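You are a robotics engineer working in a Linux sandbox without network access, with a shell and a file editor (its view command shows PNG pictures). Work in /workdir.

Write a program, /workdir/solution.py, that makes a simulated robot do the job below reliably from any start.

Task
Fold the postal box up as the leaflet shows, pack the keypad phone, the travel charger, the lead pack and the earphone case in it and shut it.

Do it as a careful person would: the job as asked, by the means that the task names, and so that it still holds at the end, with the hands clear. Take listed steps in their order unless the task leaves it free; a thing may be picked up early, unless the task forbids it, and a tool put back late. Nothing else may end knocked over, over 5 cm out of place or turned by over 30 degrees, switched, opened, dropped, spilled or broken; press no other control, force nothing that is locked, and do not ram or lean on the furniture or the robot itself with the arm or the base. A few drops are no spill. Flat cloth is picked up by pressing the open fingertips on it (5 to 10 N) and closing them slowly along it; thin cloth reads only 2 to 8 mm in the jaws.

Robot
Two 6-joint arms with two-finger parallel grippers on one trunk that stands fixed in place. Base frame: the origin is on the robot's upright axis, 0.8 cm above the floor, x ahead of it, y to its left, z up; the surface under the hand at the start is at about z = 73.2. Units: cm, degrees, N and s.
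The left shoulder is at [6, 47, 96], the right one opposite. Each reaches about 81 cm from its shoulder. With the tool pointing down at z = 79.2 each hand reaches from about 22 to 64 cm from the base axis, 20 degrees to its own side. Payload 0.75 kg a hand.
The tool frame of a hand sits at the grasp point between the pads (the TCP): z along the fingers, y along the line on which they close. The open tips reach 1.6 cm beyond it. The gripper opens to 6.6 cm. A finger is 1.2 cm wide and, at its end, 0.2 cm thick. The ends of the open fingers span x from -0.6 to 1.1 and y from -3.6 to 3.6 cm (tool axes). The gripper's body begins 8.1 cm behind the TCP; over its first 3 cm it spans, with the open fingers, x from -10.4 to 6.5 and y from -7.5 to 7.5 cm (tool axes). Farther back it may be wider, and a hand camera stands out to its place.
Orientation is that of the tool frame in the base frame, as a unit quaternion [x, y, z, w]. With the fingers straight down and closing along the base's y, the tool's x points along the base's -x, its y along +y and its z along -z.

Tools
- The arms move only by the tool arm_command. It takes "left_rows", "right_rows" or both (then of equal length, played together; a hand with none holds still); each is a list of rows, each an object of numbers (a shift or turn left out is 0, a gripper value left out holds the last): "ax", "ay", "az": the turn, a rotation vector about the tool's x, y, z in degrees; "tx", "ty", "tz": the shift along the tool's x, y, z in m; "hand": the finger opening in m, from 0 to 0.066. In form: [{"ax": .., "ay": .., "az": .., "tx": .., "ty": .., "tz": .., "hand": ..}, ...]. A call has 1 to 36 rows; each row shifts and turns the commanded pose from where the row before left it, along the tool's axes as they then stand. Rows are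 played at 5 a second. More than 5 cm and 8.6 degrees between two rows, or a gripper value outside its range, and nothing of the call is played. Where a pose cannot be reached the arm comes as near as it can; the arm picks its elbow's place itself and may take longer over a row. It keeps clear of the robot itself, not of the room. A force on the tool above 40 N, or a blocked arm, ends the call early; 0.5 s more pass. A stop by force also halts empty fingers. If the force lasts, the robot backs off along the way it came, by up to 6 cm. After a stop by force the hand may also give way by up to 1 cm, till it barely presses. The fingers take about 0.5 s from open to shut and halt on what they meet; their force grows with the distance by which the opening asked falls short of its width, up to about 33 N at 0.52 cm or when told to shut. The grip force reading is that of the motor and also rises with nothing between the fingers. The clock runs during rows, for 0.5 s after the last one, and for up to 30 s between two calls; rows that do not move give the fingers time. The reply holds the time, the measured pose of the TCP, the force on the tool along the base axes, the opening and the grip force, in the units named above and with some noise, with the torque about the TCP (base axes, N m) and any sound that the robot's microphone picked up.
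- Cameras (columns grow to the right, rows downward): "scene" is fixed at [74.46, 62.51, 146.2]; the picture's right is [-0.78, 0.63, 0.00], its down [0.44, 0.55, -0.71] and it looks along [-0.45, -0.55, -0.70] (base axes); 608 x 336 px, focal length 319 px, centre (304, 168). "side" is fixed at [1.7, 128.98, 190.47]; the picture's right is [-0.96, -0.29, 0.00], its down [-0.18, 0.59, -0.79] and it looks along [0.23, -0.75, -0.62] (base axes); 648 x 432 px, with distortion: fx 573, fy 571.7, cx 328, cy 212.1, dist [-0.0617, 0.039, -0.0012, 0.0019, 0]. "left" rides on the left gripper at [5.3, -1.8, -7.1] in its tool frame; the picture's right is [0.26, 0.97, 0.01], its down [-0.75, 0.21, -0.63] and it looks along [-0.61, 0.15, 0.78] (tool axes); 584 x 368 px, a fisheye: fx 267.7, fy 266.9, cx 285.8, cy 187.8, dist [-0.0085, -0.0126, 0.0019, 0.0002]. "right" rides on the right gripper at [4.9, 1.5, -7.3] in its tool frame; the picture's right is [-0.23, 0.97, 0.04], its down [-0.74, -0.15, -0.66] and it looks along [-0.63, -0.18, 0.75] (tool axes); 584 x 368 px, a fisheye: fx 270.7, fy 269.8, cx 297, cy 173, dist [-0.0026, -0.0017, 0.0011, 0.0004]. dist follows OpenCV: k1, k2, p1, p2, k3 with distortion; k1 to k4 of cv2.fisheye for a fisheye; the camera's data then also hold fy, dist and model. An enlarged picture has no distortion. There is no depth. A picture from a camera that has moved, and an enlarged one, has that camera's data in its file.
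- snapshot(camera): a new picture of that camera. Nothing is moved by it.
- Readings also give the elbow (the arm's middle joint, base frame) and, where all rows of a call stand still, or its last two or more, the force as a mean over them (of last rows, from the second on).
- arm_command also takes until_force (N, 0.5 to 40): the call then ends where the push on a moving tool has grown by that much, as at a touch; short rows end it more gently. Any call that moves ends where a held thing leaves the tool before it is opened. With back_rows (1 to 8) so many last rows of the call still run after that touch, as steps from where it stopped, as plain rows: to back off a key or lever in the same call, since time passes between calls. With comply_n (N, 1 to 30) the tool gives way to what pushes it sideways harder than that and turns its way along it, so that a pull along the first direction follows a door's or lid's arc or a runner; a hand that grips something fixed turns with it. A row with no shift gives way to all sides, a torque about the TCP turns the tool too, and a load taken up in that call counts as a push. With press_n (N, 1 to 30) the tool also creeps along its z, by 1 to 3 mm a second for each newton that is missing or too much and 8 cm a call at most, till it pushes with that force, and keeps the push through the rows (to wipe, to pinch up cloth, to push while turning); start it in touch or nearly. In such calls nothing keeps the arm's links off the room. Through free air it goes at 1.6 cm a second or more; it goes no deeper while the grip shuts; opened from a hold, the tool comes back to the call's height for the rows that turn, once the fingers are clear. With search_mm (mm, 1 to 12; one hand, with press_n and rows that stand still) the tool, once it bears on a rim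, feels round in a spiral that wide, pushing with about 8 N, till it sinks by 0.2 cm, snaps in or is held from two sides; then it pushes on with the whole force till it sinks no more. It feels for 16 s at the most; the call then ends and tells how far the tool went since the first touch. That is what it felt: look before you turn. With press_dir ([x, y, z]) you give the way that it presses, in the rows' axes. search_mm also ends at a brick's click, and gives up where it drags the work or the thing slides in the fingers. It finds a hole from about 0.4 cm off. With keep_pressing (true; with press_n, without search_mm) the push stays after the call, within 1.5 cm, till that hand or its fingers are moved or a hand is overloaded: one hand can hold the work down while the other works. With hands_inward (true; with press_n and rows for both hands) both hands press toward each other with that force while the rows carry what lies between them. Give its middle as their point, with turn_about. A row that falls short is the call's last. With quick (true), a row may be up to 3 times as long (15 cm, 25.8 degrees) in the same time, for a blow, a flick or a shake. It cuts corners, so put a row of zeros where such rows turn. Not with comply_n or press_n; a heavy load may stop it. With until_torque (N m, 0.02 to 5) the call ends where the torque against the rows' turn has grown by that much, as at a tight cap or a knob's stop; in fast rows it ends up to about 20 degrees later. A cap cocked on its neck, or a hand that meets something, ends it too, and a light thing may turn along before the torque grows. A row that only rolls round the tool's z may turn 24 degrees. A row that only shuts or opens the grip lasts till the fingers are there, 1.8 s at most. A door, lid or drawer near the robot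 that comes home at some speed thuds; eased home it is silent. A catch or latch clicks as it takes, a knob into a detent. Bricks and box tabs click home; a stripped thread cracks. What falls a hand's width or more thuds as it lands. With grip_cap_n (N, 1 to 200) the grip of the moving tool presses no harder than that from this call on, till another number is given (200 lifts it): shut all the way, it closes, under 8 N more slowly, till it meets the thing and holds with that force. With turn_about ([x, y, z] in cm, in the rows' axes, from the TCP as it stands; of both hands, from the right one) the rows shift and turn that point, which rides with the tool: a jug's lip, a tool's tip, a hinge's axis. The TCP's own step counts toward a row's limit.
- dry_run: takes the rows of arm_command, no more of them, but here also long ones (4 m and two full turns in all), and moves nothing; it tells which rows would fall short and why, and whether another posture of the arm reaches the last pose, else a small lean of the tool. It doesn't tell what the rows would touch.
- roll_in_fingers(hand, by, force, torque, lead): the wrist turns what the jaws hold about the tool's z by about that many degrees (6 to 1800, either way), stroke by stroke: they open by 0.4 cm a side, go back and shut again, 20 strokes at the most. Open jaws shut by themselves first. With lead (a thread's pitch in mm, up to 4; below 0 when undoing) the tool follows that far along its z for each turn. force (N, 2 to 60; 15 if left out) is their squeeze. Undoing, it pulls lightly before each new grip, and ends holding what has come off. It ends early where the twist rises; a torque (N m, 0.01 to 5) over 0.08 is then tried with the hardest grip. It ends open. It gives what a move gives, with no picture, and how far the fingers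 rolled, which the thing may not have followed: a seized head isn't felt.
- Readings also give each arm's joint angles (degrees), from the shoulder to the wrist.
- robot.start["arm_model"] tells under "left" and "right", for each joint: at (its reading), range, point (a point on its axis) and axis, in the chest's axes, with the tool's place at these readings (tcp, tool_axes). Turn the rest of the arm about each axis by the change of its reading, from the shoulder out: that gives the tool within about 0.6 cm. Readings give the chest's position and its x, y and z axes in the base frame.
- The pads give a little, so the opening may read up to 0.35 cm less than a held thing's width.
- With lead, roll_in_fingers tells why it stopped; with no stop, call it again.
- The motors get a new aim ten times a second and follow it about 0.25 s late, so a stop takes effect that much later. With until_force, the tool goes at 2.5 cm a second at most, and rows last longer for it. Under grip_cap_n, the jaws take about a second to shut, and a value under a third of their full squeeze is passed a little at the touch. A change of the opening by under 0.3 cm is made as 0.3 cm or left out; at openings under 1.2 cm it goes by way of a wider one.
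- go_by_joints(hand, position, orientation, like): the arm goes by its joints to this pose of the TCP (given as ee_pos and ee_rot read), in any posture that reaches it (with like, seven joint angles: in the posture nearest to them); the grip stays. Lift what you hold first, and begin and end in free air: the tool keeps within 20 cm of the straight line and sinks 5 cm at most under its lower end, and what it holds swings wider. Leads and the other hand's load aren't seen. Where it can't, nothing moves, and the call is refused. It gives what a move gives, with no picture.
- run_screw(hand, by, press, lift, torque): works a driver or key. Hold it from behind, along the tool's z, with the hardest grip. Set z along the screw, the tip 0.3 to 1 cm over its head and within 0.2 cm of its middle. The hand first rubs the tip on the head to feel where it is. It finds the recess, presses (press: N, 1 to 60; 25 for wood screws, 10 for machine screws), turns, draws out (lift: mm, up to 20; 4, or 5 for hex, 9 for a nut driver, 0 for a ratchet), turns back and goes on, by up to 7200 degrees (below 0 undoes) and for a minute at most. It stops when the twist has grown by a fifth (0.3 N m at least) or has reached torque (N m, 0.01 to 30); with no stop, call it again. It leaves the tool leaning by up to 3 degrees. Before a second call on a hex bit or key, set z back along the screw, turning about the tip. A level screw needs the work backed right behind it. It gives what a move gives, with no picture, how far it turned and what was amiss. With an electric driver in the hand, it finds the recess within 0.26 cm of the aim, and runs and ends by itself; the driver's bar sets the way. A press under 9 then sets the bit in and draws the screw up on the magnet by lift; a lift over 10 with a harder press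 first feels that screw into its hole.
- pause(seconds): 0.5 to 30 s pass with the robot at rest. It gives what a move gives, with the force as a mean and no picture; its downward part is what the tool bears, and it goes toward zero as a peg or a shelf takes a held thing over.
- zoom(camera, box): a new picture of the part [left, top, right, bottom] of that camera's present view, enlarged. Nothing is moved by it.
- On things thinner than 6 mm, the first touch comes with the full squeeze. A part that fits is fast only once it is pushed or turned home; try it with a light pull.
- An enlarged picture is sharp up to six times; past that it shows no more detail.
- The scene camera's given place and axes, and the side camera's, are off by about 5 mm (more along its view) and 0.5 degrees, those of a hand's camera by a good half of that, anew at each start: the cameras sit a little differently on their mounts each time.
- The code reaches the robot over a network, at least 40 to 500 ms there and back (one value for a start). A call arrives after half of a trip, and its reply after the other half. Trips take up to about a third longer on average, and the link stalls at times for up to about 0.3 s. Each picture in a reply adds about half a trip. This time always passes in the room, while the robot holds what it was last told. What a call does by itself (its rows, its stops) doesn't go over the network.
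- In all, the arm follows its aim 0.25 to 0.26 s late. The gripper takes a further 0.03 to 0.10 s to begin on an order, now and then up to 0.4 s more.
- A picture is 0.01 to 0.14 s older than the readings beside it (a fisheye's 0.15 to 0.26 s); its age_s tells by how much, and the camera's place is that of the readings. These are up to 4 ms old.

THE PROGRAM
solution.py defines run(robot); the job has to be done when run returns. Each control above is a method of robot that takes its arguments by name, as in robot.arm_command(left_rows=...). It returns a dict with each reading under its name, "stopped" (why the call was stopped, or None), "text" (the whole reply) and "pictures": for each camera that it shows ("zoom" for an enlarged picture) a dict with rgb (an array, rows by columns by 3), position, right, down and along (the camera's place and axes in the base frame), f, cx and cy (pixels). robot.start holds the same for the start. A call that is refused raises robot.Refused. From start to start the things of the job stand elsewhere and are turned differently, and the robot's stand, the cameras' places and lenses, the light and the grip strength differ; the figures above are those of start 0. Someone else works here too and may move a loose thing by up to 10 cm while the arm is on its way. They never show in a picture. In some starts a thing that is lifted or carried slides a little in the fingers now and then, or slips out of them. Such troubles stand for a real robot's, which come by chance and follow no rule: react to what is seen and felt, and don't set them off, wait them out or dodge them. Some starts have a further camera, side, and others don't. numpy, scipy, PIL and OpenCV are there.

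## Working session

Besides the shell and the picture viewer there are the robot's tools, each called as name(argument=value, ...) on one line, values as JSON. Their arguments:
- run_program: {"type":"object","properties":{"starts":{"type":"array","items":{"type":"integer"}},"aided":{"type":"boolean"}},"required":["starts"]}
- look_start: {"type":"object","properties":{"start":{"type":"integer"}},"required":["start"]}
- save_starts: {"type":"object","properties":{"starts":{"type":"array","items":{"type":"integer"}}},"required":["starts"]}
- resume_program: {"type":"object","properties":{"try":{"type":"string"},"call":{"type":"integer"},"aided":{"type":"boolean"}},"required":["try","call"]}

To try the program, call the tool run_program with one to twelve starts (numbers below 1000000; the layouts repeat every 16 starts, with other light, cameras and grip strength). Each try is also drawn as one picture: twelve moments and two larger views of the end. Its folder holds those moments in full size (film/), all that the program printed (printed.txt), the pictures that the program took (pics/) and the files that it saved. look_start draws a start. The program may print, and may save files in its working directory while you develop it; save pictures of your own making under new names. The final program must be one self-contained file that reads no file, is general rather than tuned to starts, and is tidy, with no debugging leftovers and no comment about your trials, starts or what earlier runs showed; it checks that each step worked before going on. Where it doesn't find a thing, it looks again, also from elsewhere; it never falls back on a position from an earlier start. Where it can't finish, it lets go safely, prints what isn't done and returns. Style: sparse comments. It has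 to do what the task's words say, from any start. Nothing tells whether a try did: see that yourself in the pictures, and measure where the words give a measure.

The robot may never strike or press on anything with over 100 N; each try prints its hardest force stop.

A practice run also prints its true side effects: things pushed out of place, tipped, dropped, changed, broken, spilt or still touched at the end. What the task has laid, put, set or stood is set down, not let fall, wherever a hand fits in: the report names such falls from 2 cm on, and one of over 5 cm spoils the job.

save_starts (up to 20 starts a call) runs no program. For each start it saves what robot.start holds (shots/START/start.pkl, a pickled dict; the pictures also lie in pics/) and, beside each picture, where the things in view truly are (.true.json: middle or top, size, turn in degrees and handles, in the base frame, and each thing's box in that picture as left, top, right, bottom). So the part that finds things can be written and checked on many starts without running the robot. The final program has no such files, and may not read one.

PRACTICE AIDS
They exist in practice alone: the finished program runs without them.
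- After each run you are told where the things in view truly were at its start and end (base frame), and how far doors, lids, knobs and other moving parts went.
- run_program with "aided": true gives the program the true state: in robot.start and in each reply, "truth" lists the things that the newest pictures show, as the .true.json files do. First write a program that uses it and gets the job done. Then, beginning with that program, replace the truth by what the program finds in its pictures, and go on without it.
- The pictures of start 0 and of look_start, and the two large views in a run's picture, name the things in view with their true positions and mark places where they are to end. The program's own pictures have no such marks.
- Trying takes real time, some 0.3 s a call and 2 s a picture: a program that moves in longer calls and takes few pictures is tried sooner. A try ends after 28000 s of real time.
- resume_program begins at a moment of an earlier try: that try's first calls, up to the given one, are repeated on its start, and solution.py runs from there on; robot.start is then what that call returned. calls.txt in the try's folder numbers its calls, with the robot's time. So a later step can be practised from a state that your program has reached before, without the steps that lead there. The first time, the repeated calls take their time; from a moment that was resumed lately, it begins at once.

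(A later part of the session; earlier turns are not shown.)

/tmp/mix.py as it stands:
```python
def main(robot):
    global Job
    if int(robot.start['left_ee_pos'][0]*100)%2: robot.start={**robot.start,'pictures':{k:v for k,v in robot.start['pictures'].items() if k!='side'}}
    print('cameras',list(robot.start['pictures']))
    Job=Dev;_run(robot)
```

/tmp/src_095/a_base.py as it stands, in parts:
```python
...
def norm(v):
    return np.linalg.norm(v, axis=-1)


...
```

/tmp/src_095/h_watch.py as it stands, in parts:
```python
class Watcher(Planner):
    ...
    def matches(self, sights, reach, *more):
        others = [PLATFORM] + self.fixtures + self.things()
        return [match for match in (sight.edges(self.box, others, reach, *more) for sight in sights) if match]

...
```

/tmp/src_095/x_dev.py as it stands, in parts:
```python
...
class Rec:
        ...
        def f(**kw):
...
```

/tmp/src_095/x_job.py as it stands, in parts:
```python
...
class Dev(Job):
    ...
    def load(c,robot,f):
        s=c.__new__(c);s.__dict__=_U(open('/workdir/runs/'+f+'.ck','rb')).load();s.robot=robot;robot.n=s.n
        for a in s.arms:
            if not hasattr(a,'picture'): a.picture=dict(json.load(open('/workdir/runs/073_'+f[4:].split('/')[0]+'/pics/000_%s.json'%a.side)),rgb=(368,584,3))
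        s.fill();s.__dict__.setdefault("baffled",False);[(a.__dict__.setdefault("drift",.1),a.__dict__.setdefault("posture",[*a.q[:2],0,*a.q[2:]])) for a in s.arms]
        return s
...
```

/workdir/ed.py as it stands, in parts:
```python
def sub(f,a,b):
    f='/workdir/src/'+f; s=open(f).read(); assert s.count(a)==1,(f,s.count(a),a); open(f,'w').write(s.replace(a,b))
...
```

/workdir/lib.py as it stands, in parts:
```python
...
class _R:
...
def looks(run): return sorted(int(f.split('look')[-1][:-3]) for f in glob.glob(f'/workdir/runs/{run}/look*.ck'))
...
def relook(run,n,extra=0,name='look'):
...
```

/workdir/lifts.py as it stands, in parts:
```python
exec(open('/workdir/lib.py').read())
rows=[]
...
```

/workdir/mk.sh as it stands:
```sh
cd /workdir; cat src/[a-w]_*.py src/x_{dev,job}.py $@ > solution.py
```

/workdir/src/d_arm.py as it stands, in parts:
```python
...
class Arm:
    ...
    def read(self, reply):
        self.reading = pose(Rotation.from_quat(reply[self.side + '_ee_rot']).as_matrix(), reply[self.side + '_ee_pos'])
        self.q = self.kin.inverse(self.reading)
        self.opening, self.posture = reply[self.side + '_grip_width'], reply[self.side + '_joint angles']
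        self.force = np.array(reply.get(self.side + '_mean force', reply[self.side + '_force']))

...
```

resume_program(try="097_start166", call=514, aided=true)

```text
start 166: the program ran to its end; ended at 1215 s after 171 calls; force stops 0; side effects: none; picture: runs/101_start166/film.png
truly, at the start (base frame, cm): postal box middle [42.6, 4.8, 75.0], turned -170.0 degrees; keypad phone middle [28.9, 32.0, 75.7], turned 128.0 degrees; postal box inside top [42.6, 4.6, 75.1], turned -170.0 degrees; travel charger middle [50.0, 32.9, 75.8], turned 174.0 degrees; lead pack middle [46.4, -41.3, 75.8], turned -123.0 degrees; earphone case middle [38.7, -36.0, 75.8], turned -59.0 degrees; postal box right back ear middle [31.0, -8.4, 75.0], turned to 0.0 degrees (shut 90.0, open 0.0); postal box right front ear middle [27.2, 13.6, 75.0], turned to -0.0 degrees (shut 90.0, open 0.0); postal box right lid wing middle [33.9, -19.1, 75.0], turned to 0.0 degrees (shut 90.0, open 0.0); postal box right side middle [29.1, 2.5, 75.0], turned to 0.0 degrees (shut 90.0, open 0.0); postal box back wall middle [44.4, -6.2, 75.0], turned to -0.0 degrees (shut 90.0, open 0.0); postal box front wall middle [40.7, 15.8, 75.0], turned to -0.0 degrees (shut 90.0, open 0.0); postal box wall top middle [40.2, 18.5, 75.0], turned to -0.0 degrees (shut 90.0, open 0.0); postal box inner wall middle [39.7, 21.2, 75.0], turned to -0.0 degrees (shut 90.0, open 0.0); postal box lid middle [46.2, -16.6, 75.0], turned to 0.0 degrees (shut 90.0, open 0.0); postal box lid flap middle [48.0, -26.6, 75.0], turned to 0.0 degrees (shut 90.0, open 0.0)
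truly, at the end (base frame, cm): postal box middle [45.6, -0.3, 75.0], turned -179.0 degrees; keypad phone middle [28.9, 32.0, 75.7], turned 128.0 degrees; postal box inside top [45.6, -0.5, 75.1], turned -179.0 degrees; travel charger middle [50.0, 32.9, 75.8], turned 174.0 degrees; lead pack middle [46.4, -41.3, 75.8], turned -123.0 degrees; earphone case middle [42.3, -48.3, 75.8], turned -60.0 degrees; postal box right side middle [34.4, -0.5, 77.4], turned to 88.4 degrees (shut 90.0, open 0.0); postal box inner wall middle [45.5, 9.1, 80.5], turned to 68.2 degrees (shut 90.0, open 0.0); postal box right front ear middle [37.2, 8.0, 77.5], turned to 88.2 degrees (shut 90.0, open 0.0); postal box wall top middle [45.5, 11.3, 79.2], turned to 36.7 degrees (shut 90.0, open 0.0); postal box right back ear middle [37.3, -9.0, 77.5], turned to 84.1 degrees (shut 90.0, open 0.0); postal box front wall middle [45.5, 9.8, 76.9], turned to 52.8 degrees (shut 90.0, open 0.0); postal box left front ear middle [53.8, 8.2, 77.5], turned to 88.5 degrees (shut 90.0, open 0.0); postal box back wall middle [45.8, -11.4, 75.0], turned to -0.0 degrees (shut 90.0, open 0.0); postal box left back ear middle [54.2, -8.8, 77.5], turned to 83.9 degrees (shut 90.0, open 0.0); postal box left side middle [56.8, -0.1, 77.4], turned to 88.4 degrees (shut 90.0, open 0.0)
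truly, parts that move: postal box right back ear turns from 90 (shut) to 0 (open) degrees: 0 at the start, 0 to 85.7 on the way, 84.1 at the end; postal box right front ear turns from 90 (shut) to 0 (open) degrees: -0 at the start, -0 to 92.9 on the way, 88.2 at the end; postal box right lid wing turns from 90 (shut) to 0 (open) degrees: 0 at the start, 0 to 0.4 on the way, 0.4 at the end; postal box right side turns from 90 (shut) to 0 (open) degrees: 0 at the start, 0 to 91 on the way, 88.4 at the end; postal box back wall turns from 90 (shut) to 0 (open) degrees: -0 at the start, -0.1 to 12.3 on the way, -0 at the end; postal box front wall turns from 90 (shut) to 0 (open) degrees: -0 at the start, -0 to 91.6 on the way, 52.8 at the end; postal box wall top turns from 90 (shut) to 0 (open) degrees: -0 at the start, -0 to 72.4 on the way, 36.7 at the end; postal box inner wall turns from 90 (shut) to 0 (open) degrees: -0 at the start, -0 to 116.1 on the way, 68.2 at the end
Traceback (most recent call last):
  File "solution.py", line 2024, in roll_front_wall
    self.repeat(lambda: self.heard and self.box.angles['front'] > 82, self.roll, lambda: Roll(self.box, ON_BASE),
    ~~~~~~~~~~~^^^^^^^^^^^^^^^^^^^^^^^^^^^^^^^^^^^^^^^^^^^^^^^^^^^^^^^^^^^^^^^^^^^^^^^^^^^^^^^^^^^^^^^^^^^^^^^^^^
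  File "solution.py", line 2019, in repeat
    raise Failed(trouble)
<run_path>.Failed: the front wall does not lock
```

```bash
cd /workdir && for r in 100 101; do echo == $r; cut -c1-130 runs/${r}_start166/dev.txt | head -48; done
```

```text
== 100
  look 522 [43.2  4.8] 176.0 d0.47 ag0.46 UNSURE front=74/68! rim=32/48! inner=30/73! back=0/13! lid=0/5!
  look 524 [43.2  4.8] 176.0 d0.59 ag0.50 UNSURE front=91/nan rim=0/48! inner=-0/63!
  look 526 [43.1  4.7] 176.0 d0.42 ag0.56 UNSURE front=58/nan rim=57/48! inner=50/63!
CK 528 Roll front 89 t=891
 plan along=-0.4 pitch=-9.7 lean=-32.9 last_lean=-34.0 spin=0.0 hx=0.3 hy=6.0 hturn=-30.8 hlean=-19.5 hpitch=-17.1 fault=0.1 score
  look 540 [43.2  4.4] 176.0 d0.09 ag0.72  rim=57/48! inner=50/63! front=58/52!
    . 545 front 67/60  e [ 0.  -0.3 -0. ] w 6.59 m0.0  box [ 0.1 -0.  -0. ] 0 0 
    . 546 front 85/83  e [0.  0.  0.2] w 6.59 m0.5  box [ 0.1 -0.  -0. ] 0 0 
    . 547 front 89/91  e [0.1 0.4 0.3] w 4.56 m0.4  box [0.1 0.1 0.1] 0 1 
    . 548 front 90/90 rim 83/48 inner 2/63  e [0.6 0.8 0.1] w 4.24 m0.0  box [ 0.1  0.1 -0. ] 0 0 
    . 549 front 90/84 rim 91/59 inner 21/68  e [ 1.   0.5 -0.6] w 3.91 m0.6  box [ 0.1  0.1 -0. ] 0 0 
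    . 550 front 90/90 rim 92/71 inner 52/81  e [ 0.6  0.1 -0.4] w 2.98 m-1.8  box [ 0.1  0.1 -0. ] 0 0 
    . 551 front 90/88 rim 92/66 inner 58/96  e [ 0.2 -0.3 -0. ] w 3.51 m-3.2  box [ 0.1  0.1 -0. ] 0 0 
    . 554 front 90/90 rim 72/72 inner 108/108  e [-0.3 -0.5  0.2] w 1.45 m0.0  box [-0.3 -0.5  0.3] -1 2 
    . 557 front 90/90 rim 72/75 inner 108/104  e [-0.   0.1  0.2] w 2.12 m0.0  box [-0.3 -0.  -0. ] -1 0 
    . 559 front 90/90 rim 84/80 inner 96/101  e [0.  0.5 0.3] w 1.68 m10.0  box [-0.3  0.5 -0. ] 0 0 CLICK
    . 561 front 90/90 rim 92/80 inner 56/100  e [-0.2  0.1  0.3] w 3.34 m0.0  box [-0.4  0.3 -0. ] -1 0 CLICK
  look 568 [43.7  4.2] 176.0 d0.03 ag0.78  front=91/90 rim=64/80! inner=79/100!
DONE roll_front_wall 568 t=951
== 101
CK 514 Roll front 163 t=891
 plan along=-0.1 pitch=-12.0 lean=-35.1 last_lean=-37.7 spin=0.0 hx=-1.9 hy=6.0 hturn=65.0 hlean=-8.4 hpitch=27.8 fault=0.2 score=
  look 529 [43.2  1. ] 178.0 d0.06 ag0.87  inner=43/35! rim=21/28!
    . 534 front 60/58 rim 23/36 inner 45/46  e [ 0.7  0.8 -0. ] w 4.03 m0.0  box [ 0.1  0.1 -0. ] 0 0 
    . 535 front 72/63 rim 27/41 inner 49/51  e [ 0.4  0.4 -0.2] w 4.03 m-1.3  box [ 0.1  0.1 -0. ] 0 0 
    . 536 front 87/68 rim 27/44 inner 49/53  e [-0.  -0.2 -0.1] w 4.03 m-2.4  box [ 0.1  0.1 -0. ] 0 0 
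    . 537 front 90/90 rim 83/39 inner 2/49  e [0.3 0.8 0.3] w 4.33 m0.0  box [ 0.1  0.1 -0. ] 0 0 
    . 538 front 90/88 rim 91/57 inner 21/67  e [ 0.8  0.6 -0.5] w 3.78 m1.1  box [ 0.1  0.1 -0. ] 0 0 
    . 539 front 90/90 rim 92/68 inner 52/81  e [ 0.4  0.1 -0.2] w 2.98 m-0.6  box [ 0.1  0.1 -0. ] 0 0 
    . 540 front 90/88 rim 92/64 inner 58/96  e [-0.  -0.2 -0. ] w 3.46 m-1.4  box [ 0.1  0.2 -0. ] 0 0 
    . 543 front 90/90 rim 72/69 inner 108/108  e [-0.7 -0.4  0.3] w 1.74 m0.0  box [-0.5 -0.6  0.2] 1 2 
    . 546 front 90/89 rim 72/67 inner 108/102  e [-0.4  0.3  0.3] w 2.02 m0.0  box [-0.4 -0.3  0.5] 1 3 
    . 548 front 90/90 rim 84/72 inner 96/108  e [-0.2  0.5  0. ] w 1.76 m10.0  box [-0.4  0.5  0.3] 2 2 
    . 550 front 90/88 rim 72/62 inner 108/99  e [-0.4  0.3  0.4] w 2.65 m0.0  box [-0.7 -0.7  0.6] 0 4 
    . 552 front 90/90 rim 84/72 inner 96/109  e [ 0.3  0.6 -0.6] w 1.89 m14.0  box [-0.5  0.7 -0. ] 3 0 
    . 554 front 90/88 rim 72/61 inner 108/95  e [-0.4  0.2  0.5] w 2.77 m0.0  box [-0.8 -0.5 -0. ] 0 0 
    . 556 front 90/90 rim 84/70 inner 96/110  e [-0.3  0.4  0.6] w 1.53 m18.0  box [-0.8  0.2 -0. ] 1 0 
    . 558 front 90/88 rim 72/63 inner 108/96  e [-0.3  0.4  0.7] w 2.5 m0.0  box [-0.9 -0.2 -0. ] 0 0 
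    . 560 front 90/90 rim 84/70 inner 96/110  e [-0.3  0.5  0.7] w 1.47 m20.0  box [-1.   0.3 -0. ] 0 0 
    . 562 front 90/88 rim 72/62 inner 108/100  e [-0.3  0.3  0.4] w 2.39 m0.0  box [-1.4 -0.3 -0. ] -1 0 
    . 563 front 90/90 rim 92/58 inner 56/92  e [-0.6  0.1  0.9] w 3.13 m0.0  box [-1.6  0.  -0. ] -1 0 
  look 570 [44.3  0.8] 179.0 d0.08 ag0.88  front=54/53 rim=46/37! inner=55/66!
CK 570 Roll front 89 t=989
 plan along=-0.3 pitch=-10.3 lean=-35.9 last_lean=-37.8 spin=0.0 hx=-1.5 hy=5.6 hturn=77.3 hlean=-10.5 hpitch=21.7 fault=0.1 score
  look 584 [44.3  0.7] 179.0 d0.12 ag0.88  inner=55/66! rim=46/37!
    . 589 front 64/61  e [-0.1 -0.1  0.1] w 6.57 m0.0  box [ 0.1  0.1 -0. ] 0 0 
    . 590 front 84/84  e [-0.1  0.1  0.3] w 6.57 m0.1  box [ 0.1  0.1 -0. ] 0 0 
    . 591 front 89/91  e [-0.   0.4  0.3] w 4.62 m-0.2  box [ 0.1  0.2 -0. ] 0 0 
    . 592 front 90/90 rim 83/37 inner 2/66  e [0.6 0.9 0.1] w 4.28 m0.0  box [ 0.1  0.2 -0. ] 0 0 
    . 593 front 90/84 rim 91/48 inner 21/77  e [ 1.1  0.7 -0.6] w 3.97 m0.5  box [ 0.1  0.2 -0. ] 0 0 
    . 594 front 90/90 rim 92/60 inner 52/90  e [ 0.8  0.2 -0.4] w 2.94 m-1.3  box [ 0.1  0.2 -0. ] 0 0 
    . 595 front 90/90 rim 92/53 inner 58/98  e [ 0.4  0.3 -0. ] w 3.57 m-2.5  box [ 0.1  0.3 -0. ] 0 0 
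    . 598 front 90/90 rim 72/63 inner 108/112  e [-0.3 -0.2  0.1] w 1.78 m0.0  box [-0.5 -0.5  0.2] -1 2 
    . 601 front 90/89 rim 72/65 inner 108/103  e [-0.   0.4  0.3] w 2.08 m0.0  box [-0.4 -0.3  0.6] -1 4 
    . 603 front 90/90 rim 84/71 inner 96/109  e [ 0.1  0.7 -0.1] w 1.74 m10.0  box [-0.5  0.6  0.4] 1 3 
    . 605 front 90/88 rim 72/61 inner 108/99  e [-0.   0.4  0.2] w 2.62 m0.0  box [-0.6 -0.3  0.1] -1 1 
    . 607 front 90/90 rim 84/70 inner 96/110  e [0.2 0.8 0. ] w 1.66 m14.0  box [-0.5  0.7 -0. ] 0 0 
    . 609 front 90/88 rim 72/60 inner 108/98  e [-0.1  0.4  0.3] w 2.75 m0.0  box [-0.7 -0.3 -0. ] -2 0 
    . 611 front 90/90 rim 84/67 inner 96/113  e [0.1 0.8 0.4] w 1.53 m18.0  box [-0.7  0.7 -0. ] -1 0 
    . 613 front 90/90 rim 72/64 inner 108/105  e [0.  0.5 0.5] w 1.7 m0.0  box [-1.1  0.1 -0. ] -2 0 
    . 615 front 90/90 rim 84/69 inner 96/111  e [0.  0.7 0.6] w 1.45 m20.0  box [-1.2  0.6 -0. ] -1 0 
    . 617 front 90/89 rim 72/62 inner 108/102  e [-0.1  0.4  0.3] w 2.35 m0.0  box [-1.6 -0.1  0.2] -3 2 
    . 618 front 90/88 rim 92/58 inner 56/94  e [-0.2  0.2  0.7] w 3.3 m0.0  box [-1.7  0.4 -0. ] -2 0 
  look 625 [45.6  0.4] 178.0 d0.11 ag0.89  front=55/53 rim=47/37! inner=55/68!
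CK 625 Roll front 89 t=1084
 plan along=-2.6 pitch=-14.7 lean=-32.4 last_lean=-38.0 spin=0.0 hx=-0.9 hy=5.5 hturn=88.9 hlean=-4.3 hpitch=27.7 fault=0.1 score=
  look 639 [45.6  0.1] 178.0 d0.07 ag0.89  rim=47/37! inner=55/68!
    . 644 front 64/60  e [-0.1 -0.2 -0.1] w 6.57 m0.0  box [ 0.1  0.  -0. ] 0 0 
```

```bash
cd /workdir && sed -n 1,40p src/a_base.py; grep -n "unit(" src/[a-w]_*.py | cut -c1-170
```

```text
import re
from collections import namedtuple
from contextlib import suppress
from itertools import product
from types import SimpleNamespace

import cv2
import numpy as np
from scipy.spatial.transform import Rotation

X, Y, Z = np.eye(3)
SIDES = ('left', 'right')
DOWN = np.diag([-1.0, 1, -1])


def vec(*parts):
    return np.stack(np.broadcast_arrays(*parts), -1).astype(float)


def norm(v):
    return np.linalg.norm(v, axis=-1)


def unit(v):
    return v / norm(v)[..., None]


def rot(axis, deg):
    x, y, z = axis
    K = np.array([[0, -z, y], [z, 0, -x], [-y, x, 0]], float)
    a = np.radians(deg)[..., None, None]
    return np.eye(3) + np.sin(a) * K + (1 - np.cos(a)) * (K @ K)


def rotvec(R):
    return Rotation.from_matrix(R).as_rotvec()


def pose(R=np.eye(3), p=(0, 0, 0)):
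    T = np.zeros(np.broadcast_shapes(np.shape(R)[:-2], np.shape(p)[:-1]) + (4, 4))
src/a_base.py:24:def unit(v):
src/a_base.py:107:    out = unit(vec(along[:, 1], -along[:, 0], 0))
src/b_kin.py:11:        self.axis = np.array([unit(chest[:3, :3] @ m['axis'][i]) for i in used])
src/c_box.py:71:            way, count = unit(vec(*(b - a), 0)), int(round(norm(b - a) / step))
src/f_sight.py:51:        rays, far = unit(pts - eye), norm(pts - eye)
src/f_sight.py:63:        ray, out = unit(pts - eye), np.cross(way, normal)
src/f_sight.py:64:        across = unit(np.cross(way, ray))
src/f_sight.py:70:        outline = ~blocked(slabs, eye, unit(beyond - eye), 999)
src/f_sight.py:80:        tangent, outward = self.pixels(pts + 0.2 * way) - px, unit(self.pixels(pts + 0.1 * across) - px)[:, None]
src/f_sight.py:93:        plane = unit(np.cross(self.rays(spot, np.eye(4)), self.rays(spot + unit(tangent), np.eye(4))))
src/f_sight.py:116:                around = vec(*(hull + 0.3 * unit(hull - hull.mean(0))).T, level + 0.8)
src/j_job.py:102:            return ajar[~blocked([body], camera[:3, 3], unit(ajar - camera[:3, 3]), 999)]
```

```bash
cd /workdir && python3 - <<'E'
exec(open('/workdir/lib.py').read())
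import collections,inspect,io,contextlib
for s in range(160,168):
    run=f'097_start{s}';J=Dev.load(_R(),f'{run}/look{looks(run)[-1]}')
    print(s,[bool(np.isnan(f).any()) for f in J.fixtures+J.walls].count(True),len(J.fixtures),np.isnan(J.top).any(),end='; ')
C=collections.Counter();_u=unit
def unit(v):
    if (norm(v)==0).any(): f=inspect.stack()[1];C[(f.filename[-12:],f.lineno)]+=1
    return _u(v)
run='097_start160'
for n in looks(run)[:40]:
    try:
        J,S=relook(run,n);J.matches(S,.5)
    except Exception as e: print(n,repr(e)[:80])
print(C)
E
sed -n 40,120p src/f_sight.py
```

```text
160 0 3 False; 161 0 3 False; 162 0 3 False; 163 0 3 False; 164 0 3 False; 165 0 3 False; 166 0 3 False; 167 0 3 False; Counter()
        self.colour = cv2.GaussianBlur(np.float32(self.rgb * self.camera.gains), (0, 0), 0.7)
        red, green, blue = cv2.split(cv2.GaussianBlur(self.colour, (0, 0), 1.0))
        self.card = np.clip(20 * (red - blue) / (red + green + blue + 30) - 1.1, 0, 1) * (red < 1.7 * green) * (red > green)
        self.tone = self.colour[..., 0] - 0.5 * self.colour[..., 2]
        self.pale = np.float32(self.colour.min(2) > min(20 + 1.7 * np.percentile(green[self.open > 0], 15), 150)) * (1 - self.card)

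    def softened(self, mask, size, at):
        return cv2.GaussianBlur(mask * self.open, (0, 0), size * self.f[0] / norm(self.T[:3, 3] - at))

    def sees(self, pts, solids):
        eye = self.T[:3, 3]
        rays, far = unit(pts - eye), norm(pts - eye)
        centres = self.balls[:, :3] - eye
        along = np.clip(rays @ centres.T, 0, far[:, None])
        behind_arm = (norm(centres) ** 2 - along * (2 * rays @ centres.T - along) < self.balls[:, 3] ** 2).any(1)
        return (sample(self.open, self.pixels(pts)) > 0.99) & ~behind_arm & ~blocked(solids, eye, rays, far - 0.45)

    def edges(self, box, others, reach, bent=None, chosen=slice(None)):
        """Seeks the card's outline and its dark cut edges within reach of where they should be."""
        index = np.arange(len(EDGES.panel))[chosen]
        frames, eye = (box.place @ stacked(box.panels(bent)))[EDGES.panel[index]], self.T[:3, 3]
        pts, normal, fluted = carried(frames, EDGES.point[index]), frames[:, :3, 2], EDGES.fluted[index]
        way = carried(frames, EDGES.point[index] + EDGES.way[index]) - pts
        ray, out = unit(pts - eye), np.cross(way, normal)
        across = unit(np.cross(way, ray))
        face, band = -(ray * normal).sum(1), -(ray * out).sum(1)
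        across *= np.where((across * out).sum(1) < 0, -1, 1)[:, None]
        lift = HALF * np.sign(face) * np.where(band < 0, 1, fluted - 1.0)
        scale, slabs = self.f[0] / norm(pts - eye), box.solids(bent, box.place)
        beyond = pts + across * np.maximum(0.45, 3.5 / scale)[:, None]
        outline = ~blocked(slabs, eye, unit(beyond - eye), 999)
        width = 2 * HALF * abs((across * normal).sum(1)) * scale * (band > 0)
        raised = EDGES.cut[index] & (pts[:, 2] > box.place[2, 3] + 1.2)
        due = (outline | raised | fluted & (width > 0.8)) & self.sees(pts + normal * HALF * np.sign(face)[:, None], slabs + others)
        if not due.any():
            return None
        index, lift, pts, normal, way, across, scale, outline, width = (
            a[due] for a in (index, lift, pts, normal, way, across, scale, outline, width))
        pts = pts + normal * lift[:, None]
        px = self.pixels(pts)
        tangent, outward = self.pixels(pts + 0.2 * way) - px, unit(self.pixels(pts + 0.1 * across) - px)[:, None]
        steps = np.linspace(-1, 1, 31)
        span = np.maximum(reach * scale, 2.5)[:, None, None] * outward
        line, side = px[:, None] + span * steps[:, None], (1.5 + width / 2)[:, None, None] * outward
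        inner, middle, outer = (sum(sample(self.tone, line + k * side + t * tangent[:, None]) for t in (-1, 0, 1)) for k in (-1, 0, 1))
        within, without = (sample(self.card, line + k * (side + 2 * outward)) for k in (-1, 1))
        strength = np.where(outline[:, None], abs(inner - outer), 1.3 * (abs(inner - middle) + abs(outer - middle))) / (inner.max(1)[:, None] + 30)
        rows, peaks = np.arange(len(px)), (strength >= np.roll(strength, 1, 1)) & (strength > np.roll(strength, -1, 1))
        merit = strength * peaks * within * np.where(outline[:, None], 1 - 0.7 * without, without) * (1 - 0.5 * steps ** 2)
        best = merit[:, 1:-1].argmax(1) + 1
        before, top, after = (strength[rows, best + k] for k in (-1, 0, 1))
        step = steps[best] + np.clip((after - before) / np.maximum(2 * top - before - after, 1e-6), -1, 1) / 30
        spot = px + span[:, 0] * step[:, None]
        plane = unit(np.cross(self.rays(spot, np.eye(4)), self.rays(spot + unit(tangent), np.eye(4))))
        return SimpleNamespace(sight=self, panel=EDGES.panel[index], point=EDGES.point[index] + lift[:, None] * Z, plane=plane,
                               found=merit[rows, best] > 0.14, due=np.where(outline, 0.5, 0.3),
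                               blur=np.hypot(0.6 / scale, 0.03 + reach / 8), px=px)

    def shows(self, item):
        marked = ITEMS[item.name][1](*cv2.split(self.colour), self.pale)
        return sample(np.float32(marked), self.pixels(item.corners(-1))).all()

    def spot(self, name, on_edge, level, top, solids):
        """Whole patches of a thing's colour and size, each with a weight."""
        size, marks = np.take(ITEMS[name][0], (0, 2, 1) if on_edge else (0, 1, 2)), ITEMS[name][1]
        eye, hulls, found = self.T[:3, 3], [], []
        for pale in (self.pale, self.pale * (self.colour.min(2) > 135)):
            px = np.argwhere(marks(*cv2.split(self.colour), pale) & (self.open > 0))[:, ::-1]
            pts = self.on_plane(np.vstack([px, (0, 0)]), level)
            hulls += clumps(pts[outside_by(top, pts) < 1, :2], 0.5)
        for hull in hulls:
            raised = np.float32(hull + (eye[:2] - hull) * 0.85 * size[2] / (eye[2] - level))
            area, foot = cv2.intersectConvexConvex(hull, raised) if len(hull) > 3 else (0, None)
            if area > 0.5 * size[0] * size[1]:
                place, length, width = enclosing(foot, level)
                misfit = max(abs(length / size[0] - 1), abs(width / size[1] - 1))
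                around = vec(*(hull + 0.3 * unit(hull - hull.mean(0))).T, level + 0.8)
                if misfit < 0.27 + 0.2 * on_edge and area > 0.7 * length * width and self.sees(around, solids).mean() > 0.87:
                    weight = self.f[0] * (eye[2] - level) ** 4 / norm(eye - place[:3, 3]) ** 5 / max(misfit, 0.15)
                    found.append((weight, Item(name, place, (length, width, size[2]))))
        return found
```

```bash
cd /workdir && python3 - <<'E'
exec(open('/workdir/ed.py').read())
sub('a_base.py',"return v / norm(v)[..., None]","return v / (norm(v)[..., None] + 1e-12)")
E
cat >> src/x_job.py <<'E'
_unit=unit;_said=set()
def unit(v):
    if (norm(v)==0).any():
        import sys;f=sys._getframe(1);k=(f.f_code.co_name,f.f_lineno,f.f_back.f_code.co_name)
        if k not in _said: _said.add(k);print('  ZERO',k)
    return _unit(v)
E
bash mk.sh /tmp/mix.py; python3 -c "import ast;ast.parse(open('/workdir/solution.py').read())"
```

```text
(no output)
```

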